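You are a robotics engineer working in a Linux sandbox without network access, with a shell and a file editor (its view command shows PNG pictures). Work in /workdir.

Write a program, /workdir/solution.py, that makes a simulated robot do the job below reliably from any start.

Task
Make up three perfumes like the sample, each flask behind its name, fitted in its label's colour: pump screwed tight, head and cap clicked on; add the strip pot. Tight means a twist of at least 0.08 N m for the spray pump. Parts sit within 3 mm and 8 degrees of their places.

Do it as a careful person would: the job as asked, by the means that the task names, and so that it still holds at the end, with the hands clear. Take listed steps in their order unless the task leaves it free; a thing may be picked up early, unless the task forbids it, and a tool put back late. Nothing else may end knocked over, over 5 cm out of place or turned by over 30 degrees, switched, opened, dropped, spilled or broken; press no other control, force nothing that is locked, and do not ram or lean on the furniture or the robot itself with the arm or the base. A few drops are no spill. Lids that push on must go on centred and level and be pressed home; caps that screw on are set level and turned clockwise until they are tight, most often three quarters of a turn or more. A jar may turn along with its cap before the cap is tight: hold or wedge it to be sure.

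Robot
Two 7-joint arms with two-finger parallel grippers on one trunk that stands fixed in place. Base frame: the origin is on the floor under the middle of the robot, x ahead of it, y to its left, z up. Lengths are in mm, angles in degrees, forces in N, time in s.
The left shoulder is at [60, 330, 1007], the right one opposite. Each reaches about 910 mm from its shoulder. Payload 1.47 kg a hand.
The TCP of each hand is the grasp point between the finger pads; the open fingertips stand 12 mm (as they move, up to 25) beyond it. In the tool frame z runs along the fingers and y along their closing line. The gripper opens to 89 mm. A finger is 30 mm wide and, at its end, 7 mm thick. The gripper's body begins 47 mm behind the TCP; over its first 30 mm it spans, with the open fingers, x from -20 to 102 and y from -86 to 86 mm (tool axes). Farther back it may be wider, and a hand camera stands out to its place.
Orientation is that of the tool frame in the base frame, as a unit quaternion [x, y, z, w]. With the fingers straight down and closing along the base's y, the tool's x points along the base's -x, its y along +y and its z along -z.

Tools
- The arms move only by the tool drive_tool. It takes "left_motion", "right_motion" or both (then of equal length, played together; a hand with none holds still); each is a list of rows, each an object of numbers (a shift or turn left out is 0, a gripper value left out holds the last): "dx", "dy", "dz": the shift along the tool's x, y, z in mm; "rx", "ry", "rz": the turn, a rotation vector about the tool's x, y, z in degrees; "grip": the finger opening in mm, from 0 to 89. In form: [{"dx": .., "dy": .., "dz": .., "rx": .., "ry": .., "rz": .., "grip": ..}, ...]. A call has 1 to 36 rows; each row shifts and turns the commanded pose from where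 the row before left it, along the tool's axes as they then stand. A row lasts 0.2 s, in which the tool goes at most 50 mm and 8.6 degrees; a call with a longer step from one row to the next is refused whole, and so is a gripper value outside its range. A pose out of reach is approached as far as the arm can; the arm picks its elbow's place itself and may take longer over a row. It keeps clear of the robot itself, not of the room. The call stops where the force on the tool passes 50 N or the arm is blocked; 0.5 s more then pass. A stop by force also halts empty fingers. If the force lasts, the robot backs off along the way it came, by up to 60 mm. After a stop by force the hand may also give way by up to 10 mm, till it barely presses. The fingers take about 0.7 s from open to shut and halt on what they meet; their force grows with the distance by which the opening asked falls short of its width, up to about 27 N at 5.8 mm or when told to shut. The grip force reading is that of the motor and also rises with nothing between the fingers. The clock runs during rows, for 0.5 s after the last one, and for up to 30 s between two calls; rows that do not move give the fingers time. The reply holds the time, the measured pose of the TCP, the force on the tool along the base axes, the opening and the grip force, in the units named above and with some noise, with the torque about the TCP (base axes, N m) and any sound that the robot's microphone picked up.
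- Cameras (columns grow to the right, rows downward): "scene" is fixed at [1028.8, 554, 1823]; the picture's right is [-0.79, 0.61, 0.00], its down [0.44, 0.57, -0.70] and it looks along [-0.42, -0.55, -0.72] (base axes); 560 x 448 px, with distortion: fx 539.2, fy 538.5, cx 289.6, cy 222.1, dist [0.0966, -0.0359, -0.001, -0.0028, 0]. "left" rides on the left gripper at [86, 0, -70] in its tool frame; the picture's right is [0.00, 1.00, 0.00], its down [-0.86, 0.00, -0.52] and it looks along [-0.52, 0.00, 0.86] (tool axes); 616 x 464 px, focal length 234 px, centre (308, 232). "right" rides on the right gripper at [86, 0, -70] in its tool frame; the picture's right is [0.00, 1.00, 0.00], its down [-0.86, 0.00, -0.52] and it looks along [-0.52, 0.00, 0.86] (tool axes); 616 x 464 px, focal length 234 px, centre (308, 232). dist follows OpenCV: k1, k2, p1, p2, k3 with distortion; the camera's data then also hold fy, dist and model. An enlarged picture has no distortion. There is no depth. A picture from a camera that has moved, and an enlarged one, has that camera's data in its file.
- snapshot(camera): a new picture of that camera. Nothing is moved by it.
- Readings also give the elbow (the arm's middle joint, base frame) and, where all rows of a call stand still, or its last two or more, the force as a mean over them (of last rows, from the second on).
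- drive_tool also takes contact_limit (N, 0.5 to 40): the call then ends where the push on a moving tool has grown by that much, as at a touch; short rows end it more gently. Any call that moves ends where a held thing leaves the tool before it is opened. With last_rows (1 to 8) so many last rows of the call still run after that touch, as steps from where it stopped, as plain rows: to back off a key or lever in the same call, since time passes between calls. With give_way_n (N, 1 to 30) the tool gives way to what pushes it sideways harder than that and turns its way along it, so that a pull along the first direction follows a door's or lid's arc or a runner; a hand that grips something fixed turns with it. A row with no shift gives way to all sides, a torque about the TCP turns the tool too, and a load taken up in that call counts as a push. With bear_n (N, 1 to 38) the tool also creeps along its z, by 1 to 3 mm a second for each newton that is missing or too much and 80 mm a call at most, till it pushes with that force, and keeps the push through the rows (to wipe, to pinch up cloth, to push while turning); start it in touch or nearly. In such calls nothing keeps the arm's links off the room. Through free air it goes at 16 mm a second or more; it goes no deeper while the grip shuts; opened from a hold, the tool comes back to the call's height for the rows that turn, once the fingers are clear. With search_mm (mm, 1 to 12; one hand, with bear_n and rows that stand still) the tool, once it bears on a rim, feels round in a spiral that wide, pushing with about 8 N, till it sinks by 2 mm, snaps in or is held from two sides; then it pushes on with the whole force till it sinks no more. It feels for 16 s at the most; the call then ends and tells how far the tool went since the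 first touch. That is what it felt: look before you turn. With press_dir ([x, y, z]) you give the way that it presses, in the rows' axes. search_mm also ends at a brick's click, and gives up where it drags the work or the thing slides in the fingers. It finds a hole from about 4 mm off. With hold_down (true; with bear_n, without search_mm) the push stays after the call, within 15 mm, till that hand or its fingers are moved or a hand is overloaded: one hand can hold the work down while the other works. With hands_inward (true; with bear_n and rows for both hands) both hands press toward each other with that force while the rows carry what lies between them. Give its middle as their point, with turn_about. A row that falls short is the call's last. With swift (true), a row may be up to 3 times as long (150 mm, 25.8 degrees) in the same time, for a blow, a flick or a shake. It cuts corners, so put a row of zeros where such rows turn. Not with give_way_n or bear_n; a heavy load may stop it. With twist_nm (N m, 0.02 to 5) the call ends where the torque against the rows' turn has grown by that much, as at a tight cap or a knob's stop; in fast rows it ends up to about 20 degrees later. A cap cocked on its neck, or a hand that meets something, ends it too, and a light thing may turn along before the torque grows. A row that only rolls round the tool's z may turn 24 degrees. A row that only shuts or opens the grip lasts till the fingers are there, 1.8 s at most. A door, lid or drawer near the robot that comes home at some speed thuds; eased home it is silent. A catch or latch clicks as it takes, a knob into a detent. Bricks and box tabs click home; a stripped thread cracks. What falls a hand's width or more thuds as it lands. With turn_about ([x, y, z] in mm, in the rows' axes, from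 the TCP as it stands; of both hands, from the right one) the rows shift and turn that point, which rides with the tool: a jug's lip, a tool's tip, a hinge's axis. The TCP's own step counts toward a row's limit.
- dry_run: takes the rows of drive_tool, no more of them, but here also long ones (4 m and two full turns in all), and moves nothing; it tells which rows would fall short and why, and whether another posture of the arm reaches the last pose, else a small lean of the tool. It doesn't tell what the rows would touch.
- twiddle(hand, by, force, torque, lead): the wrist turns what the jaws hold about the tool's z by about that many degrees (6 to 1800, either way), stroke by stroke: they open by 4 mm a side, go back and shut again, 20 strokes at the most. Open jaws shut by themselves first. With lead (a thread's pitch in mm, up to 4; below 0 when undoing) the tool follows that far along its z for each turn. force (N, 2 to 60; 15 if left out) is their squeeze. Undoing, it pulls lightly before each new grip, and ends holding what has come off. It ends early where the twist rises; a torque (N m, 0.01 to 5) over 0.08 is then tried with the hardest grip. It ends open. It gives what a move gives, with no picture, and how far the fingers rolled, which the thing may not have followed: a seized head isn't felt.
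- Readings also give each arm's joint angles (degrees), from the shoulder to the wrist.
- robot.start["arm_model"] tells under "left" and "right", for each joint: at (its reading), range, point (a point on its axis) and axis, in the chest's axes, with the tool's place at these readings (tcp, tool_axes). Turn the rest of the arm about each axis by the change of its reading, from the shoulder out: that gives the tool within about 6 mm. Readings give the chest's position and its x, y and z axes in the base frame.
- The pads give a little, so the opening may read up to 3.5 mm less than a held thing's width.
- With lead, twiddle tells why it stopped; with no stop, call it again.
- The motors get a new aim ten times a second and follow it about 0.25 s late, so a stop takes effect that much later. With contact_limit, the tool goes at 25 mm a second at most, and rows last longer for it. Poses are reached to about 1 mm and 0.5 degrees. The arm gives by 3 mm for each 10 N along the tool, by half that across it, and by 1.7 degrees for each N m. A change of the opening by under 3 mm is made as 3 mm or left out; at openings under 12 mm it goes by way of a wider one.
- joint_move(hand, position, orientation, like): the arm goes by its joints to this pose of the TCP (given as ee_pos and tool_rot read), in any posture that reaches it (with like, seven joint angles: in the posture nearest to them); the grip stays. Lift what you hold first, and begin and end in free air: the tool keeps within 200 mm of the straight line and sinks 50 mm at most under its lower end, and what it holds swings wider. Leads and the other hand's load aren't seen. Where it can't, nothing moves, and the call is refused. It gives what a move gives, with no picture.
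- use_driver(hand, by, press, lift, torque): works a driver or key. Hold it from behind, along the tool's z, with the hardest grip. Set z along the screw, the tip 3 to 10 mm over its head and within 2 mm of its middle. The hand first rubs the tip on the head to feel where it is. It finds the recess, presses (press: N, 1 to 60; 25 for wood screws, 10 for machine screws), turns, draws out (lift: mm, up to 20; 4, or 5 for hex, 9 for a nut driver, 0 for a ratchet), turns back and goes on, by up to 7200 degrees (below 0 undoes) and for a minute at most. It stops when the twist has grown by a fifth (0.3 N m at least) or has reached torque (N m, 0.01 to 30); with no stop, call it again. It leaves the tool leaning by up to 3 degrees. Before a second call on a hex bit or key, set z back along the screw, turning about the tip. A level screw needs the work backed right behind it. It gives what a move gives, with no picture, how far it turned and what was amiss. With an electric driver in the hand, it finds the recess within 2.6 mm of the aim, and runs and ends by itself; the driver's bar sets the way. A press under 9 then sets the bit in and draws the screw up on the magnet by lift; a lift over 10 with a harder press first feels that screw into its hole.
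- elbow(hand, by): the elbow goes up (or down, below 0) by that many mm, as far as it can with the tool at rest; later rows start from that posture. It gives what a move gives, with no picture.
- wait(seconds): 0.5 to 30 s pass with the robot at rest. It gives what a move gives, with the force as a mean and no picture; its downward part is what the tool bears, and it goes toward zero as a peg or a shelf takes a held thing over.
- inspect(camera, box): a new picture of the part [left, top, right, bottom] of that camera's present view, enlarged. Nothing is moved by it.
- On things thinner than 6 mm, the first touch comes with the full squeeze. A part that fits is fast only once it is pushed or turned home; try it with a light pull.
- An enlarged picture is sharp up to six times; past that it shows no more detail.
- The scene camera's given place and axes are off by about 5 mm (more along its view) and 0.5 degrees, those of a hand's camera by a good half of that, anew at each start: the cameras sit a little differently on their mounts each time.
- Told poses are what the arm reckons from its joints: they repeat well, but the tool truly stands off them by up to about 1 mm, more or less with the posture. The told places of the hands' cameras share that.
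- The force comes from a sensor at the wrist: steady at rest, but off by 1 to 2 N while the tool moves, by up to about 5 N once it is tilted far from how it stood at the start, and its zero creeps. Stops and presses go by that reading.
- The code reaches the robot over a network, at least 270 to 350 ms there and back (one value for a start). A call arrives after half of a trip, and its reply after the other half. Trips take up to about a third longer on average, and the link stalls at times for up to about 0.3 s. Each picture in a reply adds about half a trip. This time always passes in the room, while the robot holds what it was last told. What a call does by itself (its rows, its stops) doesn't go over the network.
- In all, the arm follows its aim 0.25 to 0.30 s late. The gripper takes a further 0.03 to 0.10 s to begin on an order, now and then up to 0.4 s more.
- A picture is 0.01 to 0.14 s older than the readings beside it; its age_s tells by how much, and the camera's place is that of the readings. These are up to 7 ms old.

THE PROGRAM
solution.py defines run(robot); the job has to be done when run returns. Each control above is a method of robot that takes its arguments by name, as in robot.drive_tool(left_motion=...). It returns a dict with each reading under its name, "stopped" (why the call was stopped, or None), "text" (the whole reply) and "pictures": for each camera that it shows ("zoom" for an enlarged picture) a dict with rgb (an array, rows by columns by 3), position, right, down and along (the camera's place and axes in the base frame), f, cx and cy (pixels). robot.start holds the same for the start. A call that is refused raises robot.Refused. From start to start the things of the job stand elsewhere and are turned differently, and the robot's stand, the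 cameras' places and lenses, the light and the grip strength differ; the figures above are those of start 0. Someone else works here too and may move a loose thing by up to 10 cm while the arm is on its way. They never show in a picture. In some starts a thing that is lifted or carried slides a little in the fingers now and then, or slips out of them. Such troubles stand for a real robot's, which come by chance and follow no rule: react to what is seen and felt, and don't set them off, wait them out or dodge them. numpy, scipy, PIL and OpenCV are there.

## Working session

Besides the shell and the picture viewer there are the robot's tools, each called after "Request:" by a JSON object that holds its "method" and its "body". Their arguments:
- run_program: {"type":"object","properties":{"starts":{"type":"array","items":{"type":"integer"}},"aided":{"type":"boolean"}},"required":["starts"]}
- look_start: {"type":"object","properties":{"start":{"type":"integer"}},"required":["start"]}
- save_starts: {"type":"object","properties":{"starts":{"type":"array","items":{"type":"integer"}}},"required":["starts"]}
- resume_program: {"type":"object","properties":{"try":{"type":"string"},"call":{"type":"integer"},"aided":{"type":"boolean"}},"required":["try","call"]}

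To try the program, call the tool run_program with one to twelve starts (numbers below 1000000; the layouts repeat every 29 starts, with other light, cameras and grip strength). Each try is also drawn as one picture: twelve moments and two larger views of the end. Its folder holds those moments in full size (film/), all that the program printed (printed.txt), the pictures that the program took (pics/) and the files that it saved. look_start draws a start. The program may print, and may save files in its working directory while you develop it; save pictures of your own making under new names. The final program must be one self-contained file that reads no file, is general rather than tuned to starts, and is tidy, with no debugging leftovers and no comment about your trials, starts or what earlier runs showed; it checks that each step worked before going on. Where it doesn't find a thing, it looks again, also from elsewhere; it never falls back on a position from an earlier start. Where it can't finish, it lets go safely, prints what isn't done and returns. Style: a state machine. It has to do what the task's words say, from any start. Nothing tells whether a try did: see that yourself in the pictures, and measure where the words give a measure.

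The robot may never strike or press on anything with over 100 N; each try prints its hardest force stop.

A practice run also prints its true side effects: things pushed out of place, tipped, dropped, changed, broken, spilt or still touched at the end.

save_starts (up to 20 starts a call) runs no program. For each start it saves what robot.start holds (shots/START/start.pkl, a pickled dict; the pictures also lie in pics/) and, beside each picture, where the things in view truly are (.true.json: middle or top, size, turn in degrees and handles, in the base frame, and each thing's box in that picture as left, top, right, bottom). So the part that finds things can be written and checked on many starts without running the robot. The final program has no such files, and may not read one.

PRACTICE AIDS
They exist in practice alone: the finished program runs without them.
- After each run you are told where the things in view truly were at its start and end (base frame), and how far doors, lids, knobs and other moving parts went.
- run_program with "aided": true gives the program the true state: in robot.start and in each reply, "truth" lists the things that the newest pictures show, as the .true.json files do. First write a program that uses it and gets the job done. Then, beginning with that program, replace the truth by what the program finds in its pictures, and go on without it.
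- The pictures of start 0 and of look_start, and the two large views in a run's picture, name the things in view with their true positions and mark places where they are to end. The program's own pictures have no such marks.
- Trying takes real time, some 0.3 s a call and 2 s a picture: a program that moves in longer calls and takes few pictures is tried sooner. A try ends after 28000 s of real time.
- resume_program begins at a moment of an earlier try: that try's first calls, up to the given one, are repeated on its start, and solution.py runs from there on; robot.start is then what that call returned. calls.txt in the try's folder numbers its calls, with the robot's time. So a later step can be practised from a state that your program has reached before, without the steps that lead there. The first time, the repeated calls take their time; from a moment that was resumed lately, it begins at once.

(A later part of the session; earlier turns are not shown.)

```bash
cd /workdir/dev; cat p2_view.py p4_things.py p5_site.py
```

```text
# ---------------------------------------------------------------- pictures

# Each paint is a stretch in log colour (red over green, yellow over blue) with a spread.
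PAINTS = {"mat": ((-0.125, -0.27), (-0.09, -0.21), 0.018),
          "blue glass": ((-0.23, -0.25), (-0.12, -0.09), 0.018),
          "pink glass": ((0.30, 0.02), (0.55, 0.12), 0.035),
          "yellow glass": ((0.07, 0.36), (0.15, 0.62), 0.022),
          "green glass": ((-0.30, 0.02), (-0.10, 0.36), 0.040),
          "wood": ((0.10, 0.26), (0.19, 0.44), 0.022),
          "gold": ((0.14, 0.55), (0.42, 1.50), 0.035),
          "red": ((0.70, 0.32), (1.90, 0.80), 0.070),
          "pink": ((0.13, 0.04), (0.19, 0.06), 0.022),
          "grey": ((-0.02, -0.04), (0.02, 0.05), 0.025),
          "tinged": ((0.03, 0.02), (0.13, 0.22), 0.030)}
TONE_WEIGHTS = np.float32([1.0, 0.8, 0.3])


def fill_hull(image, pixels, value):
    if len(pixels):
        hull = cv2.convexHull(np.round(np.clip(pixels, -20000, 20000)).astype(np.int32))
        cv2.fillConvexPoly(image, hull, float(value))


class View:
    """A picture of a hand's camera with the place it was taken from."""

    def __init__(self, picture, tcp, opening, mount, white):
        self.f, self.centre = picture["f"], vec(picture["cx"], picture["cy"]) - 0.5
        axes = np.array([picture["right"], picture["down"], picture["along"]], float).T
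        self.told = Pose(np.array(picture["position"], float), Rotation.from_matrix(axes).as_matrix())
        self.tool = Pose(tcp.p, Rotation.from_matrix(axes @ CAMERA.R.T).as_matrix())
        self.opening, self.white = opening, white
        self.smooth = cv2.GaussianBlur(picture["rgb"].astype(np.float32), (0, 0), 0.8)
        self.sight = None
        self.remount(mount)

    def remount(self, mount):
        """Corrects the told place by a shift and a turn in the camera's axes."""
        self.camera = self.told @ Pose(mount[:3], rot(mount[3:]))

    def project(self, points):
        q = (points - self.camera.p) @ self.camera.R
        return self.f * q[..., :2] / np.maximum(q[..., 2:], 1.0) + self.centre

    def scale(self, point):
        """Pixels to the mm at that point."""
        return self.f / max((point - self.camera.p) @ self.camera.R[:, 2], 1.0)

    def lookup(self, image, pixels):
        """Values of an image at pixels of any shape; zero outside it. Bytes stand for 0 to 1."""
        flat = pixels.reshape(-1, 2).astype(np.float32)
        padded = np.concatenate([flat, np.zeros((256 - len(flat) % 256, 2), np.float32)])
        values = cv2.remap(image, padded.reshape(-1, 256, 2), None, cv2.INTER_LINEAR)
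        values = values.reshape(len(padded), -1)[:len(flat)].reshape(pixels.shape[:-1] + image.shape[2:])
        return values / np.float32(255) if image.dtype == np.uint8 else values

    @cached_property
    def free(self):
        """An image that is set where the fingers are not in the way."""
        mask = np.full(self.smooth.shape[:2], 255, np.uint8)
        fingers, knuckles, body = hand_boxes(self.opening)
        for box in fingers + knuckles + body[:1]:
            fill_hull(mask, self.project(self.tool(corners_of(box))), 0)
        return cv2.erode(mask, np.ones((7, 7)), borderValue=0)

    def hide_behind(self, tops, bodies=()):
        """Notes for each pixel how far below the camera it sees, past level faces and convex bodies."""
        self.sight = np.full(self.free.shape, 2000, np.float32)
        for top in sorted(tops, key=lambda corners: corners[0, 2]):
            fill_hull(self.sight, self.project(top), self.camera.p[2] - top[0, 2])
        for corners in bodies:
            fill_hull(self.sight, self.project(corners[self.camera.inverse()(corners)[:, 2] > 5]), 0)
        self.sight *= self.free > 0

    def shows(self, pixels, heights):
        return self.lookup(self.sight, pixels) > self.camera.p[2] - heights - 2.5

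    @cached_property
    def tones(self):
        """The picture as log colour: red over green, yellow over blue, and brightness. Glare stays white."""
        mix = np.float32([[1, 0.5, 1 / 3], [-1, 0.5, 1 / 3], [0, -1, 1 / 3]])
        white = np.float32(self.white)
        return np.log(np.minimum(self.smooth / white, 250 / white.max()) + 0.02) @ mix

    @cached_property
    def paints(self):
        """For each paint, an image of how likely each pixel is of it."""
        hue, light = self.tones[..., :2], self.tones[..., 2]
        grain = (0.006 * np.exp(-light)) ** 2
        likely = {}
        for name, (start, end, spread) in PAINTS.items():
            offset, run = hue - np.float32(start), np.float32(end) - np.float32(start)
            offset -= np.clip(offset @ run / (run @ run), 0, 1)[..., None] * run
            likely[name] = (1 + (offset ** 2).sum(2) / (spread ** 2 + grain) / 6) ** -4
        # Glossy black takes a warm tinge from the light and from wood nearby.
        tinged = 3 * likely.pop("tinged") * np.clip((-1.1 - light) / 0.3, 0, 1)
        total = sum(likely.values()) + 0.001
        paints = {name: image / total for name, image in likely.items()}
        paints["gold"], paints["yellow glass"] = (
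            paints["gold"] + 0.7 * paints["yellow glass"],
            paints["yellow glass"] + 0.6 * (paints["gold"] + paints["wood"]))
        paints["black"] = (likely["grey"] * np.clip((-0.55 - light) / 0.5, 0, 1) + tinged) / (total + tinged)
        paints["white"] = paints["grey"] * np.clip((light + 1.35) / 0.5, 0, 1)
        return {name: cv2.convertScaleAbs(image, alpha=255) for name, image in paints.items()}

    def across(self, points, tangents):
        """The pixels of points on an anticlockwise outline, and its outward normals."""
        pixels = self.project(points)
        return pixels, unit(self.project(points + 0.1 * tangents) - pixels)[:, ::-1] * [-1, 1]

    def nearest_edges(self, pixels, normals, reach, paint=None):
        """The strongest edge within reach along each normal (with the paint behind it), and if any."""
        offsets = np.arange(-reach - 1.5, reach + 1.51, 0.5)
        lines = pixels[:, None] + normals[:, None] * offsets[:, None]
        along = normals[:, None, ::-1] * [1, -1]

        def profile(image, shift=0.0):
            return np.mean([self.lookup(image, lines + shift * normals[:, None] + k * along)
                            for k in (-1.5, 0, 1.5)], 0)

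        values = profile(self.smooth) / 120 if paint is None else profile(self.tones) * TONE_WEIGHTS
        slope = np.linalg.norm(values[:, 4:] - values[:, :-4], axis=2)
        merit = slope
        if paint is not None:
            inner, outer = (profile(self.paints[paint], shift)[:, 2:-2] for shift in (-3, 3))
            merit = np.minimum(slope, 0.1 + 0.2 * slope) * (inner + 0.1) * (1.3 - outer)
        peaks = (slope[:, 1:-1] >= slope[:, :-2]) & (slope[:, 1:-1] >= slope[:, 2:])
        best = (merit[:, 1:-1] * peaks).argmax(1) + 1
        left, peak, right = (slope[np.arange(len(best)), best + k] for k in (-1, 0, 1))
        shift = offsets[best + 2] + np.clip((left - right) / np.minimum(left - 2 * peak + right, -1e-6) / 4, -.5, .5)
        edges = pixels + normals * shift[:, None]
        found = peaks.any(1) & (peak > (0.1 if paint is None else 0.025))
        for end in (0, -1):
            found &= self.lookup(self.free, lines[:, end]) > 0.99
        return edges, found


# ---------------------------------------------------------------- the parts

@dataclass
class Piece:
    """A convex piece of a part. Its paint is "own" for the part's colour, or None if hard to see."""
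    paint: str
    radius: float
    corners: np.ndarray


def turned(paint, *profile):
    """A round piece from the (height, radius) points of its profile."""
    rings = [circle(Z * z, radius, 28 if radius > 5 else 10)[0] for z, radius in profile]
    return Piece(paint, max(radius for _, radius in profile), np.vstack(rings))


def rounded_block(half, radius):
    ball = unit(np.array([p for p in itertools.product((-1, 0, 1), repeat=3) if any(p)], float))
    inner = corners_of([radius - half, half - radius])
    corners = [c + radius * b for c in inner for b in ball if (b * c >= 0).all()]
    return Piece("own", half.min(), np.array(corners))


@dataclass
class Shape:
    """A kind of part, about the middle of the body that it is held by, with z along its axis."""
    half: np.ndarray
    pieces: list
    round: bool = True

    @cached_property
    def corners(self):
        return np.vstack([piece.corners for piece in self.pieces])


SHAPES = {
    "flask": Shape(vec(13, 19, 26), [rounded_block(vec(13, 19, 26), 3.0),
                                     turned(None, (26, 7.4), (37, 7.4))], round=False),
    "pump": Shape(vec(10.7, 10.7, 7), [turned("own", (-7, 10.7), (6.3, 10.7), (7, 10)),
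                                       turned("own", (7, 6), (10.3, 5.8)),
                                       turned("white", (10.3, 2), (17, 2)),
                                       turned("white", (-7, 3.8), (-13, 3.8), (-17, 1.5)),
                                       turned("white", (-17, 1.5), (-50, 1.5))]),
    "head": Shape(vec(6.9, 6.9, 6), [turned("own", (-6, 6.9), (5.3, 6.9), (6, 6.2))]),
    "cap": Shape(vec(14.4, 14.4, 18), [turned("own", (-18, 14.4), (16.8, 14.4), (18, 13.2))]),
    "pot": Shape(vec(15, 15, 25), [turned("own", (-25, 14), (-24, 15), (25, 15)),
                                   turned("white", (25, 6.8), (58, 7.8))]),
    "sample": Shape(vec(13, 19, 26), [rounded_block(vec(13, 19, 26), 3.0),
                                      turned(None, (26, 14.4), (63, 14.4))], round=False)}
LYING = rot(Y * 90)


@dataclass(eq=False)
class Part:
    """A thing of the job. Hints tell where it may be, decoys where it is not, misses how a hand failed."""
    kind: str
    paint: str
    name: str
    pose: Pose = None
    hints: list = field(default_factory=list)
    decoys: list = field(default_factory=list)
    misses: list = field(default_factory=list)

    @property
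    def shape(self):
        return SHAPES[self.kind]

    @property
    def standing(self):
        return abs(self.pose.R[2, 2]) > 0.7

    @property
    def bodies(self):
        """The corners of each piece where it is now."""
        return [self.pose(piece.corners) for piece in self.shape.pieces]

    def paint_of(self, piece):
        return self.paint if piece.paint == "own" else piece.paint

    def mirrors(self, pose):
        """Glossy sides that stand upright mirror the ground; then only the top face is distinct."""
        return self.paint in ("black", "gold") and abs(pose.R[2, 2]) > 0.9

    def outline(self, view, pose, spacing, top_only=False):
        """For each piece, the points and tangents (own frame) of its outline against the background."""
        hulls = []
        for piece in self.shape.pieces:
            corners = piece.corners
            if top_only and piece.paint == "own":
                rise = corners[:, 2] * np.sign(pose.R[2, 2])
                corners = corners[rise > rise.max() - 1.5]
            pixels = view.project(pose(corners))
            order = cv2.convexHull(pixels.astype(np.float32), clockwise=True, returnPoints=False)[:, 0]
            order = np.append(order, order[0])
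            hulls.append((piece, corners[order], pixels[order]))
        scale, outlines = view.scale(pose.p), []
        for piece, ring, pixels in hulls:
            run = np.r_[0, np.cumsum(np.linalg.norm(np.diff(pixels, axis=0), axis=1))]
            marks = np.arange(0.5 * spacing * scale, run[-1], spacing * scale)
            side = np.searchsorted(run, marks) - 1
            tangents = ring[side + 1] - ring[side]
            points = ring[side] + tangents * ((marks - run[side]) / (run[side + 1] - run[side]))[:, None]
            spots, bare = view.project(pose(points)), np.ones(len(points), bool)
            for other, _, polygon in hulls:
                behind = top_only and other.corners[:, 2].max() < piece.corners[:, 2].min()
                if other is not piece and not behind:
                    normals = unit(np.diff(polygon, axis=0))[:, ::-1] * [-1, 1]
                    bare &= (spots @ normals.T - (polygon[:-1] * normals).sum(1)).max(1) > 0.8 * scale
            if piece.paint and bare.any():
                outlines.append((piece, points[bare], unit(tangents[bare])))
        return outlines

    def in_sight(self, view, pose):
        """The share of the part's body that nothing known hides."""
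        points = pose(self.shape.pieces[0].corners)
        return view.shows(view.project(points), points[:, 2] + 2).mean()

    def likeness(self, views, pose, shifts=np.zeros((1, 3)), slack=1.0):
        """How well the pictures show this part at the pose, from 0 to 1, for each shift of it."""
        spacing = self.shape.half[0] / 5 * max(1.0, slack / 1.5)
        views = [view for view in views if view.lookup(view.free, view.project(pose.p + shifts)).any()]
        scores = []
        for top_only in {False, self.mirrors(pose)}:
            sums = {"own": np.zeros((2, len(shifts))), "white": np.zeros((2, len(shifts)))}
            for view in views:
                for piece, points, tangents in self.outline(view, pose, spacing, top_only):
                    merit, seen = self.support(view, piece, pose, points, tangents, shifts, slack)
                    sums[piece.paint] += np.array([(merit * seen).sum(1), seen.sum(1)]) * spacing
            (own, length), (white, white_length) = sums.values()
            scores.append(own / np.maximum(length, 5 * self.shape.half[0])
                          * (0.6 + 0.4 * (white + 30) / (white_length + 30)))
        return np.max(scores, 0)

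    def support(self, view, piece, pose, points, tangents, shifts, slack):
        """For each shift and outline point: how like the piece's edge it looks, and if it is in sight."""
        scale = view.scale(pose.p)
        pixels, normals = view.across(pose(points), tangents @ pose.R.T)
        pixels = pixels + (view.project(pose.p + shifts) - view.project(pose.p))[:, None]
        gap, radius = max(slack * scale, 2.0), piece.radius * scale
        depths = (-0.8 * radius, -0.45 * radius, -min(gap, radius), gap, gap + 2.5 * scale)
        probes = np.stack([pixels + normals * depth for depth in depths])
        paint = view.lookup(view.paints[self.paint_of(piece)], probes)
        inside, outside = 0.65 * paint[:3].max(0) + 0.35 * paint[:3].mean(0), paint[3:].mean(0)
        tones = view.lookup(view.tones, probes[2:4])
        step = np.linalg.norm((tones[0] - tones[1]) * TONE_WEIGHTS, axis=2)
        edge = np.minimum(np.maximum(step / 0.15, 1.3 * (paint[2] - paint[3])), 1)
        if self.paint == "pink":
            # The pot may lie on a cloth of a deeper pink, and its white strips on the white table.
            paler = np.clip((tones[1, ..., 0] - tones[0, ..., 0]) / 0.035, 0, 1)
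            edge, outside = np.maximum(edge, paler), outside * (1 - paler) * (piece.paint == "own")
        merit = np.sqrt(inside) * (0.1 + 0.9 * edge) * (1 - 0.8 * outside)
        return merit, view.shows(probes[3], pose(points)[:, 2] + shifts[:, 2:] + 2)

    def fitted(self, views, pose, spread, reaches, axes=np.eye(3)):
        """The pose nearby at which the part's outline lies on the pictures' edges."""
        def edges_of(view, at):
            outline = self.outline(view, at, self.shape.half[0] / 9, self.mirrors(at))
            return [(self.paint_of(piece), points, tangents) for piece, points, tangents in outline]
        return fit_edges(views, pose, edges_of, spread, reaches, axes)

    def tilted_in_grip(self, views, held):
        """The held part's pose in the tool frame, tilted as it shows in views against different ground."""
        view = views[0]
        own, white = (np.min([v.paints[paint] for v in views], 0) / 255 - 0.3 for paint in (self.paint, "white"))
        evidence = np.float32(np.dstack([own, 3 * white]) * (view.free > 0)[..., None])[::2, ::2]
        play = round(8 * view.scale(view.tool(held.p)))

        def match(tilted):
            pose, drawn = view.tool @ tilted, np.zeros_like(view.free)
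            for piece in sorted(self.shape.pieces, key=lambda piece: view.scale(pose(piece.corners.mean(0)))):
                fill_hull(drawn, view.project(pose(piece.corners)), 1 if piece.paint == "own" else 2)
            pattern = np.float32(drawn[play:-play:2, play:-play:2, None] == (1, 2))
            return cv2.matchTemplate(evidence, pattern, cv2.TM_CCORR).max()

        forward = unit(np.cross(Y, held.R[:, 2]))
        level = rot(forward * (90 - angle_between(Y, held.R[:, 2]))) @ held.R
        return max((Pose(held.p, rot(Y * pitch) @ rot(forward * side) @ level)
                    for pitch in range(-44, 45, 2) for side in range(-8, 9, 2)), key=match)

    def base_likeness(self, views, pose, end):
        """How much an end looks like the lower one; one that is out of sight gets a middling value.

        The lower end of a head or a cap is hollow and looks uneven; that of a flask has no neck.
        """
        half, standing = self.shape.half, bool(abs(pose.R[2, 2]) > 0.7)
        if self.kind == "flask":
            neck = pose(circle(Z * end * (half[2] + 6), 3)[0])
            return 1 - np.mean([view.lookup(view.paints[self.paint], view.project(neck)) for view in views])
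        facing = [end * unit(view.camera.p - pose(Z * end * half[2])) @ pose.R[:, 2] for view in views]
        if max(facing) < 0.25:
            return 0.13 if standing else 0.3
        view, shares = views[np.argmax(facing)], (0.1, 0.3, 0.5, 0.72) + (0.8,) * standing
        rings = np.vstack([circle(Z * end * half[2], share * half[0])[0] for share in shares])
        return view.lookup(view.tones, view.project(pose(rings)))[:, 2].std()

    def right_way_round(self, views, pose):
        """The pose, or the same end for end, as the pictures show it."""
        if self.kind in ("head", "cap") or self.kind == "flask" and abs(pose.R[2, 2]) < 0.7:
            top, bottom = (self.base_likeness(views, pose, end) for end in (1, -1))
            note("ends", self, top, bottom)
            if top > bottom:
                return pose @ Pose(np.zeros(3), rot(X * 180))
        return pose

# ---------------------------------------------------------------- the work place

class Site:
    """What stands where: the board with its rack, the stand, and the parts."""

    def __init__(self, stand, board):
        self.stand, self.board, self.parts = stand, board, []
        self.corner = np.round(board.p[:2]) - (450, 750)
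        self.tops = [frame(corners_of([(*(-vec(*size) / 2), 0), (*(vec(*size) / 2), 0)])[::2] + centre)
                     for frame, centre, size in ((board, 0, BOARD_SIZE), (board, PLINTH, PLINTH_SIZE),
                                                 (stand, 0, STAND_SIZE), (board, RACK, RACK_SIZE))]
        self.ground = np.full((900, 1500), TABLE_Z, np.float32)
        for top in self.tops:
            self.build(self.ground, top)
        self.clutter = np.full_like(self.ground, TABLE_Z)

    def note_clutter(self, views):
        """Takes all beside and behind the board for tall, unless the views show bare table there."""
        points = plan_points(Pose(vec(*self.corner, TABLE_Z)), *(np.arange(0, n, 3.0) for n in self.ground.shape))
        white = [view.lookup(view.paints["white"] & view.free, view.project(points)) for view in views]
        local = self.board.inverse()(points)
        beside = (local[..., 0] > BOARD_SIZE[0] / 2 + 8) | (abs(local[..., 1]) > BOARD_SIZE[1] / 2 + 8)
        unknown = beside & (np.max(white, 0) < 0.6) & (local[..., 0] > -BOARD_SIZE[0] / 2)
        unknown = cv2.morphologyEx(unknown.astype(np.uint8), cv2.MORPH_OPEN, np.ones((3, 3)))
        unknown = cv2.dilate(unknown, np.ones((7, 7))).repeat(3, 0).repeat(3, 1)
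        self.clutter = np.float32(TABLE_Z) + np.float32(110) * unknown

    def build(self, heights, corners):
        """Raises a height map to the top of a convex body."""
        cells = corners[:, :2] - self.corner
        low = np.clip(np.floor(cells.min(0)).astype(int) - 1, 0, np.array(heights.shape) - 2)
        high = np.maximum(np.ceil(cells.max(0)).astype(int) + 2, low + 1)
        window = heights[low[0]:high[0], low[1]:high[1]]
        body = np.zeros_like(window)
        fill_hull(body, (cells - low)[:, ::-1], corners[:, 2].max())
        np.maximum(window, body, out=window)

    def height(self, heights, points):
        """A height map's values under the points."""
        i = np.clip((points[..., 0] - (self.corner[0] - 0.5)).astype(np.int32), 0, heights.shape[0] - 1)
        j = np.clip((points[..., 1] - (self.corner[1] - 0.5)).astype(np.int32), 0, heights.shape[1] - 1)
        return heights[i, j]

    # -- finding parts

    def stances(self, part):
        """The ways that a part can rest: its axes, its middle's height, and the turn that repeats it."""
        half = part.shape.half
        if not part.shape.round:
            return [(np.eye(3), half[2], 180), (LYING, half[0], 180), (rot(X * 90), half[1], 180)]
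        return [(np.eye(3), half[2], 1), (LYING, half[0], 180 if part.kind in ("head", "cap") else 360)]

    def candidates(self, part, views):
        """Rough poses (with their likeness) on and around the board, best first."""
        radius, found = part.shape.half[0], []
        step = max(2.0, radius / 4.5)
        grid = plan_points(self.board.shifted(-BOARD_Z * Z), np.arange(-160, 260, step), np.arange(-470, 470, step))
        ground = self.height(self.ground, grid)
        for axes, lift, period in self.stances(part):
            points = grid + Z * (ground + lift)[..., None]
            pixels = [view.project(points) for view in views]
            seen = np.array([view.shows(p, points[..., 2] + 8) for view, p in zip(views, pixels)])
            paint = np.array([cv2.blur(view.lookup(view.paints[part.paint], p), (7, 7))
                              for view, p in zip(views, pixels)])
            likely = (np.minimum(paint, 0.5) * seen).sum(0) > 0.3 * np.maximum(seen.sum(0), 1)
            if part.kind == "pump":
                likely &= (ground > RACK_Z - 5) == (period == 1)
            points = points[likely]
            tiles = np.unique(np.floor(points[:, :2] / 45), axis=0, return_inverse=True)[1].ravel()
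            for tile in range(tiles.max(initial=-1) + 1):
                spots = points[tiles == tile]
                middle = spots.mean(0)
                poses = [Pose(middle, rot(Z * yaw) @ axes) for yaw in range(0, period, 15)]
                scores = np.array([part.likeness(views, pose, spots - middle, 2.5) for pose in poses])
                k, n = np.unravel_index(scores.argmax(), scores.shape)
                found.append((scores[k, n], Pose(spots[n], poses[k].R)))
        return sorted(found, key=lambda item: -item[0])

    def settle(self, part, views, pose):
        """The exact pose and likeness of a part that rests near this pose."""
        if abs(pose.R[2, 2]) < 0.7 or not part.shape.round:
            shifts = plan_points(Pose(np.zeros(3)), *[np.arange(-4.5, 5, 1.5)] * 2).reshape(-1, 3)
            poses = [Pose(pose.p, rot(Z * yaw) @ pose.R) for yaw in range(-16, 17, 4)]
            scores = np.array([part.likeness(views, p, shifts, 1.5) for p in poses])
            k, n = np.unravel_index(scores.argmax(), scores.shape)
            pose = poses[k].shifted(shifts[n])
        pose = part.fitted(views, pose, vec(8, 8, 0.2, 0.2, 0.2, 10), (3, 2, 1))
        return part.likeness(views, pose)[0], pose

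    def stance_at(self, part, views, pose):
        """Of this pose and the other ways to rest at its place, the one whose outline fits most sharply."""
        foot = vec(*pose.p[:2], self.height(self.ground, pose.p))
        others = [Pose(foot + Z * lift, rot(Z * yaw) @ axes)
                  for axes, lift, period in self.stances(part) for yaw in range(0, period, 30)]
        poses = [self.settle(part, views, rough)[1] for rough in [pose] + others]
        return max(poses, key=lambda exact: part.likeness(views, exact, slack=0.4)[0])

    def astray(self, point):
        """How unlikely a place is for a part, by its distance from the board."""
        outside = abs(self.board.inverse()(point)[:2]) - vec(*BOARD_SIZE) / 2
        return np.clip(outside.max() / 300, 0, 0.25)

    def search(self, parts, views):
        """Looks for these parts; each gets its best place that no other has, or None."""
        for view in views:
            view.hide_behind(self.tops)
        offers = []
        for part in parts:
            rough = [(score, pose) for score, pose in self.candidates(part, views)
                     if all(np.linalg.norm(pose.p - decoy) > 12 for decoy in part.decoys)]
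            poses = [pose for score, pose in rough[:6] if score > 0.7 * rough[0][0]]
            offers += [(*self.settle(part, views, pose), part) for pose in part.hints + poses]
            part.pose = None
        for score, pose, part in sorted(offers, key=lambda offer: self.astray(offer[1].p) - offer[0]):
            taken = any(np.linalg.norm(other.pose.p - pose.p) < 0.8 * (other.shape.half[0] + part.shape.half[0])
                        for other in self.parts if other.pose and (other.paint != part.paint or not other.hints))
            if score > 0.5 and not taken and part.pose is None:
                part.pose = pose
        for part in parts:
            if part.pose is None:
                part.decoys = []
        note("offers", [(part.name, round(score, 2), pose.p.round().tolist(), round(pose.R[2, 2], 1), pose is part.pose) for score, pose, part in offers])
```

```bash
cd /workdir/dev; cat p6_plan.py; cat lv.py no.py cl.py t49.py dbg.py
```

```text
# ---------------------------------------------------------------- planning

FINGER_PLAY = 4.0
NO_POINTS = np.zeros((0, 3))


@dataclass
class Grasps:
    """Ways to hold a part with the same tool axes (in the part's frame): TCP places and their costs."""
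    R: np.ndarray
    width: float
    places: np.ndarray
    costs: np.ndarray


@lru_cache(maxsize=None)
def grasps_of(kind, least_share=0.5):
    """All the ways to hold a kind of part with at least that share of its body between the pads."""
    shape, ways = SHAPES[kind], []
    half = shape.half
    for turn, width in [(0, 2 * half[1])] + [(90, 2 * half[0])] * (not shape.round):
        tip = fingertip(width)
        middles = np.array([(x, 0, tip - depth) for x in range(-24, 25, 3) for depth in range(-15, 28, 2)])
        for lean in range(-170, 181, 10):
            R = rot(Z * turn) @ tool_axes(0, lean)
            line = middles[:, None] + np.linspace(-half[2], half[2], 21)[:, None] * R[2]
            on_pad = (abs(line[..., 0]) < 13.5) & (line[..., 2] < tip - 1.5) & (line[..., 2] > tip - 36)
            share = on_pad.mean(1) * half[2] / min(half[2], 11.0)
            offset = np.hypot(middles[:, 0], middles[:, 2] - (tip - 8))
            good = (share > least_share) & (abs(middles[:, 0]) < 27 - 20 * least_share)
            good &= middles[:, 2] + (shape.corners @ R)[:, 2].min() > -27
            costs = np.interp(share, (0, 0.5, 1), (25, 2.5, 0)) + 0.04 * abs(middles[:, 0]) + 0.03 * offset + turn / 360
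            if good.any():
                ways.append(Grasps(R, width, -middles[good] @ R.T, costs[good]))
    if kind != "pot":
        # A lying one can also be pinched by its ends; a pump above its tube and stem.
        width, middle, short = {"pump": (17.3, 1.65, 4.4), "flask": (63, 5.5, -5)}.get(kind, (2 * half[2], 0, -5))
        across = np.arange(-15.0, 16, 3)
        places = np.c_[0 * across - fingertip(width) - short, across, 0 * across + middle]
        for side, turn in itertools.product((1, -1), rot(np.outer(range(0, 1 if shape.round else 180, 15), Z))):
            R = turn @ np.array([side * Y, side * Z, X]).T
            ways.append(Grasps(R, width, places @ turn.T, 4 + (across / 9) ** 4))
    return ways


class Room:
    """Height maps of all that a hand has to keep clear of, leaving out one part."""

    def __init__(self, site, without=None):
        self.site = site
        self.heights = site.ground.copy()
        for part in site.parts:
            if part is not without and part.pose is not None:
                for corners in part.bodies:
                    site.build(self.heights, corners)
        self.tight = cv2.dilate(self.heights, cv2.getStructuringElement(cv2.MORPH_ELLIPSE, (5, 5))) + 1.4
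        self.wide = cv2.dilate(self.heights, cv2.getStructuringElement(cv2.MORPH_ELLIPSE, (17, 17))) + 4.0
        self.wary = np.maximum(self.wide, site.clutter)

    def depth(self, heights, places, points):
        """For each place of the TCP, how deep the points about it lie under a map."""
        points = points[points[:, 2] + places[:, 2].min() < TABLE_Z + 130]
        spots = places.astype(np.float32)[:, None] + points
        return (self.site.height(heights, spots) - spots[..., 2]).max(1, initial=-100)

    def risk(self, places, R, opening):
        """For each place of the TCP, a cost of the hand's nearness to things; inf where it hits one."""
        fingers, rest = (points @ R.T.astype(np.float32) for points in hand_points(round(opening)))
        risk = np.where(self.depth(self.tight, places, fingers) > 0, np.inf, 0.0)
        free = np.isfinite(risk)
        if free.any():
            places = places[free]
            risk[free] = (np.where(self.depth(self.tight, places, rest) > 0, np.inf, 0.0)
                          + np.where(self.depth(self.wide, places, rest) > 0, 12.0, 0.0)
                          + np.clip(self.depth(self.wide, places, fingers), 0, 7) * 0.3
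                          + np.clip(self.depth(self.wary, places, rest) + 12, 0, 70) * 0.08)
        return risk

    def level(self, poses, opening, load=NO_POINTS):
        """The lowest height of the TCP at which hand and load pass over everything in these poses."""
        points = np.vstack([*hand_points(round(opening)), load])
        return max(pose.p[2] + self.depth(self.wary, pose.p[None], points @ pose.R.T)[0] for pose in poses) + 10


@dataclass
class Plan:
    """How an arm takes a part from one pose to another; the poses are the part's."""
    cost: float
    arm: Arm
    grasp: Pose
    width: float
    start: Pose
    goal: Pose
    final: bool

    @property
    def opening(self):
        return self.width + 2 * FINGER_PLAY


def best_first(options):
    """Of (cost, option) pairs, the options that can be done, the cheapest first."""
    return [option for cost, option in sorted(options, key=lambda pair: pair[0]) if np.isfinite(cost)]


def equivalents(part, pose):
    """The poses that look the same as this one."""
    if not part.shape.round:
        spins = (0, 180)
    elif abs(pose.R[2, 2]) > 0.7:
        spins = range(0, 360, 15)
    else:
        level = math.degrees(math.atan2(-pose.R[2, 1], -pose.R[2, 0]))
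        spins = [level + side + roll for side in (0, 180) for roll in (0, -12, 12, -24, 24)]
    return [pose @ upright(np.zeros(3), spin) for spin in spins]


def access(room, arm, part, pose, ways, lean_cost=0.4):
    """For each set of grasps, the cost of each at this pose and the equivalent pose that gives it."""
    poses, result = equivalents(part, pose), []
    turns = np.array([p.R for p in poses])
    for grasps in ways:
        Rs = turns @ grasps.R
        lean, slant = angle_between(Rs[..., 2], -Z), abs(Rs[:, 2, 1])
        places = pose.p + grasps.places @ turns.transpose(0, 2, 1)
        strain = np.max([arm.strain(places.mean(1) + Z * lift, Rs) for lift in (0, 80)], 0)
        base = strain + lean_cost * (lean / 30) ** 2 + 10 * slant
        base += sum((Rs * miss).sum((1, 2)) > 2.7 for miss in part.misses)
        base[(lean > 91) | (slant > 0.45)] = np.inf
        costs = np.full(places.shape[:2], np.inf)
        for k in np.argsort(base):
            if base[k] < min(20, costs.min() + 2):
                costs[k] = base[k] + room.risk(places[k], Rs[k], grasps.width + 2 * FINGER_PLAY)
        result.append((costs.min(0), [poses[k] for k in costs.argmin(0)]))
    return result


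def combine(arm, ways, picks, puts, final):
    """The best plan for each set of grasps that serves at both ends."""
    plans = []
    for grasps, (pick_costs, starts), (put_costs, goals) in zip(ways, picks, puts):
        costs = grasps.costs + pick_costs + put_costs
        k = costs.argmin()
        if np.isfinite(costs[k]):
            grasp = Pose(grasps.places[k], grasps.R)
            plans.append(Plan(costs[k], arm, grasp, grasps.width, starts[k], goals[k], final))
    return plans


def resting_places(room, part, near, count=3):
    """Poses in which the part can be put down for a while, with room for the hand around it."""
    site, half = room.site, part.shape.half
    flat = (room.heights < BOARD_Z + 1) & (site.clutter <= TABLE_Z)
    flat &= cv2.morphologyEx(site.ground, cv2.MORPH_GRADIENT, np.ones((3, 3))) == 0
    space = cv2.distanceTransform(flat.astype(np.uint8), cv2.DIST_L2, 3)
    spots = plan_points(site.board, np.arange(-65, 90, 10.0), np.arange(-420, 421, 10.0)).reshape(-1, 3)
    low, high = part.shape.corners[:, 2].min(), part.shape.corners[:, 2].max()
    clear = site.height(space, spots) - math.hypot((high - low) / 2, half[0])
    merit = np.where(clear > 3, np.minimum(clear, 35), -np.inf) - 0.04 * np.linalg.norm(spots - near, axis=1)
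    merit -= 0.06 * spots[:, 0] + 12 * (site.height(site.ground, spots) < BOARD_Z - 1)
    poses = []
    for _ in range(count):
        if np.isfinite(merit.max()):
            spot = vec(*spots[merit.argmax(), :2], site.height(site.ground, spots[merit.argmax()]))
            merit[np.linalg.norm(spots - spot, axis=1) < 110] = -np.inf
            for axes, lift, period in site.stances(part):
                if axes[2, 2] < 0.7:
                    lying = [Pose(spot + Z * lift, rot(Z * yaw) @ axes) for yaw in range(0, 360, 30)]
                    poses += [pose.shifted(-pose.R[:, 2] * (high + low) / 2) for pose in lying]
                elif part.kind != "pump":
                    poses += [upright(spot + Z * lift, yaw) for yaw in range(0, period, 45)]
    # The rack's holes take a pump; on its top, a level hand has room to lay down a head.
    if part.kind == "pump":
        poses += [site.board @ upright(RACK + hole + Z * half[2]) for hole in RACK_HOLES]
    if part.kind == "head":
        poses += [site.board @ Pose(RACK + vec(x, 0, half[0]), rot(Z * yaw) @ LYING)
                  for x in (-82, -34) for yaw in range(0, 360, 30)]
    return [pose for pose in poses if site.height(room.wide, pose.p) < pose.p[2]]


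def plan_moves(room, arms, part, target):
    """Plans that bring the part to the target, at once or by way of a resting place; best first."""
    ways = grasps_of(part.kind)
    lean_cost = {"head": 1.5, "cap": 0.8}.get(part.kind, 0.4)
    picks = {arm: access(room, arm, part, part.pose, ways) for arm in arms}
    puts = {arm: access(room, arm, part, target, ways, lean_cost) for arm in arms}
    plans = [plan for arm in arms for plan in combine(arm, ways, picks[arm], puts[arm], True)]
    if min([plan.cost for plan in plans], default=np.inf) > 11:
        for rest in resting_places(room, part, (part.pose.p + target.p) / 2):
            there = {arm: access(room, arm, part, rest, ways) for arm in arms}
            onward = [plan.cost for arm in arms for plan in combine(arm, ways, there[arm], puts[arm], True)]
            first = [plan for arm in arms for plan in combine(arm, ways, picks[arm], there[arm], False)]
            if onward and first:
                plans.append(min(first, key=lambda plan: plan.cost))
                plans[-1].cost += min(onward) + 1
    return sorted(plans, key=lambda plan: plan.cost)


def plan_aside(room, arms, part, away_from):
    """Plans that move the part to a resting place away from a point; best first."""
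    ways, plans = grasps_of(part.kind, 0.1), []
    if part.kind == "head":
        # A head is about as tall as it is wide, so it can be taken from any side, however it lies.
        part = replace(part, pose=upright(part.pose.p))
    picks = {arm: access(room, arm, part, part.pose, ways) for arm in arms}
    for rest in resting_places(room, part, part.pose.p, 4):
        if np.linalg.norm(rest.p - away_from) > 90 and (rest.R[2, 2] > 0.7 or not part.standing):
            rest = Pose(rest.p, part.pose.R) if part.standing else rest
            for arm in arms:
                plans += combine(arm, ways, picks[arm], access(room, arm, part, rest, ways), False)
    return sorted(plans, key=lambda plan: plan.cost)


def plan_rest(room, arm, part, held, width):
    """Poses of the hand that put down the part that it holds; best first."""
    grasp = held.inverse()
    ways = [Grasps(grasp.R, width, grasp.p[None], np.zeros(1))]
    options = [access(room, arm, part, rest, ways)[0] for rest in resting_places(room, part, arm.pose.p, 4)]
    return best_first([(costs[0], poses[0] @ grasp) for costs, poses in options])


def around(room, arm, point, hand, opening):
    """A pose of the hand turned clockwise about the vertical through a point, by steps of 15, with costs."""
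    poses = [upright(point, -spin) @ hand for spin in range(0, 360, 15)]
    costs = [max(arm.strain(p.p, p.R), arm.strain(p.p + 40 * Z, p.R)) + room.risk(p.p[None], p.R, opening)[0]
             for p in poses]
    return poses, np.array(costs)


def plan_stroke(room, arms, pump):
    """The arm, its first pose and the sweep of a clockwise stroke about the pump's axis; best first."""
    options, width = [], 2 * pump.shape.half[0]
    for arm, lean in itertools.product(arms, (0, 8, 16, 24, 32)):
        R = tool_axes(0, lean)
        corner = R @ vec(-15.5 if lean else 0, 0, fingertip(width))
        tip = R @ vec(-lean / 5, 0, fingertip(width) - 8)
        place = vec(-tip[0], 0, -corner[2] - pump.shape.half[2] + 2.2)
        poses, costs = around(room, arm, pump.pose.p, Pose(place, R), width + 2 * FINGER_PLAY)
        for first, steps in itertools.product(range(24), (4, 6, 8, 10)):
            worst = np.roll(costs, -first)[:steps + 1].max()
            options.append((worst + lean / 8 - steps / 5, (arm, poses[first], 15 * steps)))
    return best_first(options)


def plan_push(room, arms, top):
    """The arm and the pose in which its shut fingertips touch a level face; best first."""
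    options = []
    for arm, lean in itertools.product(arms, (0, 8, 16, 24, 32)):
        R = tool_axes(0, lean)
        poses, costs = around(room, arm, top, Pose(-R @ vec(-13 if lean else 0, 0, fingertip(0)), R), 0)
        options += [(cost + lean / 8 + arm.aim.turn_to(pose) / 180, (arm, pose)) for cost, pose in zip(costs, poses)]
    return best_first(options)


def plan_look(room, arm, point, sight):
    """TCP poses that show the point from about the direction of sight; best first."""
    inward = unit((arm.shoulder - point) * (1, 1, 0))
    options = []
    for yaw, lean in itertools.product(range(-90, 91, 30), range(0, 51, 10)):
        R = tool_axes(heading(-inward) + yaw, lean)
        for give, distance in itertools.product((0, 0.2, 0.4, 0.7), (225, 290, 350)):
            direction = unit(sight + give * inward)
            right, down, along = -direction @ R @ CAMERA.R
            if abs(right) < 0.7 * along and -0.75 * along < down < 0.1 * along:
                pose = Pose(point + distance * direction - R @ CAMERA.p, R)
                cost = arm.strain(pose.p, R) + 8 * give + 3 * (1 - along) + arm.aim.turn_to(pose) / 90
                ray = point + np.arange(6, 100, 3.0)[:, None] * direction
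                cost += 5 * np.any(room.site.height(room.tight, ray) > ray[:, 2]) + distance / 20
                if room.level([pose], arm.opening) < pose.p[2] + 6:
                    options.append((cost, pose))
    return best_first(options)

from off import *
# helpers for executor logs
def rl(run,s):
    L=pickle.load(open(glob.glob('/workdir/runs/%s_start%s/log.pkl'%(run,s))[0],'rb'))
    if L['site']:
        for h in('left','right'):
            vs=[lview(L,i) for i,e in enumerate(L['log'][:19]) if i and e['hand']==h and e['tag'].startswith('survey')]
            m,w,b=L['cal'][h]; L['cal'][h]=(m,white_of(vs,Pose(*L['site']['board'][1:])),b)
    return L
def lsite(L):
    s=L['site']; site=Site(Pose(*s['stand'][1:]),Pose(*s['board'][1:])); return site
def lview(L,i,site=None):
    e=L['log'][i]; pic=dict(e['pic']); pic['rgb']=cv2.imdecode(pic['jpg'],1)[...,::-1].copy()
    m,w,b=L['cal'][e['hand']]; v=mkview(dict(e,pic=pic),m,w); v.tag=e['tag']; v.truth=e['truth']; v.hand=e['hand']; v.i=i
    v.hide_behind(site.tops if site else []); return v
def lpart(L,name):
    k,p,n,_=[q for q in L['site']['parts'] if q[2]==name][0]; return Part(k,p,n)
def label(im,t): return cv2.putText(np.ascontiguousarray(im),t,(4,18),0,0.6,(255,255,0),2)
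def dots(im,v,part,pose,col=(0,255,0),top=False):
    for piece,pts,t in part.outline(v,pose,0.8,top):
        for q in v.project(pose(pts)): cv2.circle(im,(int(q[0]+.5),int(q[1]+.5)),1,col,-1)
    return im
if __name__=='__main__':
    ims=[]
    for a in sys.argv[3:]:
        r,s,sel=a.split(':'); L=rl(r,s)
        for i in sel.split(','):
            v=lview(L,int(i)); ims.append(label(np.clip(v.rgb*1.25,0,255).astype(np.uint8),'%s/%s %s'%(s,i,v.tag)))
    sheet(ims,int(sys.argv[1]),float(sys.argv[2]))
import sys,pickle,glob,numpy as np
# nt.py run start [filters]: print notes
def fmt(v):
    if isinstance(v,tuple): return ''
    if isinstance(v,np.ndarray): return '['+' '.join('%.1f'%x if abs(v).max()>0.6 else '%.2f'%x for x in v)+']'
    if isinstance(v,(float,np.floating)): return '%.2f'%v
    return str(v)[:70]
for d in sorted(glob.glob('/workdir/runs/%s_start%s'%(sys.argv[1],sys.argv[2]))):
    L=pickle.load(open(d+'/log.pkl','rb')); print('==',d[-8:])
    for n in L['notes']:
        s='%d/%d '%n[:2]+' '.join(fmt(v) for v in n[2:])
        if len(sys.argv)<4 or any(f in s for f in sys.argv[3:]): print(s)
import sys,pickle,glob,numpy as np
from scipy.spatial.transform import Rotation as Ro
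# cl.py run start from to : calls
L=pickle.load(open(glob.glob('/workdir/runs/%s_start%s/log.pkl'%tuple(sys.argv[1:3]))[0],'rb'))
for c in L['calls']:
    if int(sys.argv[3])<=c['n']<=int(sys.argv[4]):
        h=([k[:-7] for k in c['kw'] if 'motion' in k]+[c['kw'].get('camera'),c['kw'].get('hand')]); h=[x for x in h if x]; h=h[0] if h else 'left'; r=c['read']
        kw=' '.join('%s=%s'%(k[:7],v) for k,v in c['kw'].items() if k not in('box','camera'))
        if c['name']=='drive_tool': print(c['n'],kw,r[h+'_ee_pos'],'F',r[h+'_contact_force'],'w',r[h+'_opening'],'J',[round(j) for j in r[h+'_joint angles']],c['extra'][:120])
        elif c['name']!='inspect': print(c['n'],c['name'],kw,c['extra'][:330])
import pickle,sys,glob,numpy as np
for d in sorted(glob.glob('/workdir/runs/%s_start*'%sys.argv[1])):
    L=pickle.load(open(d+'/log.pkl','rb')); print('==',d[-3:]); line=None; cnt=0
    for n in L['notes']:
        k=n[2]
        if k=='plan' and 'pump' in n[3]:
            if line and cnt<5: print(line[:420]); cnt+=1
            line='%d %s %s:'%(n[0],n[3],n[5])
        elif line and k=='TILTED': line+=' T%.0f'%n[4]
        elif line and k=='set' and 'pump' in n[3]: line+=' %d:%.0f'%(n[4],n[5][2])
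        elif line and k=='nudged': line+='>%.0f'%n[4]
        elif line and k=='sighted': line+=' S(%.0f,%.0f)'%tuple(n[3][:2])
        elif line and k=='TROUBLE': line+=' !'+n[3]
    if cnt<5: print(line[:420])

import pickle, time, traceback
LOG=[]; NOTES=[]; CALLS=[]
class Spy:
    def __init__(s,robot):
        s.r=robot; s.start=robot.start; s.Refused=robot.Refused; s.last=robot.start; s.n=0
    def __getattr__(s,name):
        def call(**kw):
            s.n+=1
            r=getattr(s.r,name)(**kw)
            if 'time_s' in r and 'left_ee_pos' in r: s.last=r
            read={k:v for k,v in s.last.items() if k not in('pictures','text','truth','arm_model')}
            extra=' | '.join(l for l in r['text'].split('\n') if not l.startswith(('left','right','chest','time_s')))
            if name=='dry_run': extra=r['text']
            CALLS.append(dict(n=s.n,name=name,kw={k:(len(v) if 'motion' in k else v) for k,v in kw.items()},read=read,extra=extra[:400],state=STATE[0],
                aims={a.name:(a.aim.p,a.aim.R) for a in JOB[0].arms} if JOB else None))
            if r.get('pictures'):
                pic=dict(list(r['pictures'].values())[0]); pic['jpg']=cv2.imencode('.jpg',pic.pop('rgb')[...,::-1],[cv2.IMWRITE_JPEG_QUALITY,97,cv2.IMWRITE_JPEG_SAMPLING_FACTOR,cv2.IMWRITE_JPEG_SAMPLING_FACTOR_444])[1]
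                a=[a for a in JOB[0].arms if a.name==kw.get('camera')]
                LOG.append(dict(n=s.n,tag=STATE[0],hand=kw.get('camera'),pic=pic,truth=r.get('truth'),read=read))
            return r
        return call
STATE=['']; JOB=[]
def plain(v):
    if isinstance(v,Pose): return ('pose',v.p,v.R)
    if isinstance(v,Part): return v.name
    if isinstance(v,Plan):
        f=lambda h:'%d/%d'%(angle_between(h.R[:,2],-Z),v.arm.roll(h))
        return '%s%.1f %s>%s w%d%s'%(v.arm.name[0],v.cost,f(v.start@v.grasp),f(v.goal@v.grasp),v.width,'' if v.final else ' REST')
    return v
def note(*a):
    NOTES.append((JOB[0].robot.n,len(LOG)-1)+tuple(plain(v) for v in a))
def run(robot):
    job=Job(Spy(robot)); JOB.append(job)
    for st in State:
        f=getattr(job,st.name.lower(),None)
        if f:
            def g(f=f,st=st):
                STATE[0]=st.name.lower()+' '+(job.part.name if job.part else '')
                try: return f()
                except (Trouble,robot.Refused) as e:
                    note('TROUBLE',st.name,str(e)); print('[%d]'%job.robot.n,end=' '); raise
            setattr(job,st.name.lower(),g)
    if 'inject' in globals(): inject(job)
    try: job.run()
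    except Exception: print(traceback.format_exc()[-900:])
    print('calls',job.robot.n,'t',job.readings['time_s'],'cpu %.0f'%time.process_time())
    s=job.site
    pickle.dump(dict(log=LOG,notes=NOTES,calls=CALLS,cal={a.name:(a.mount,a.white,a.bias) for a in job.arms},
        site=s and dict(stand=plain(s.stand),board=plain(s.board),parts=[(p.kind,p.paint,p.name,plain(p.pose)) for p in s.parts])),open('log.pkl','wb'))
```

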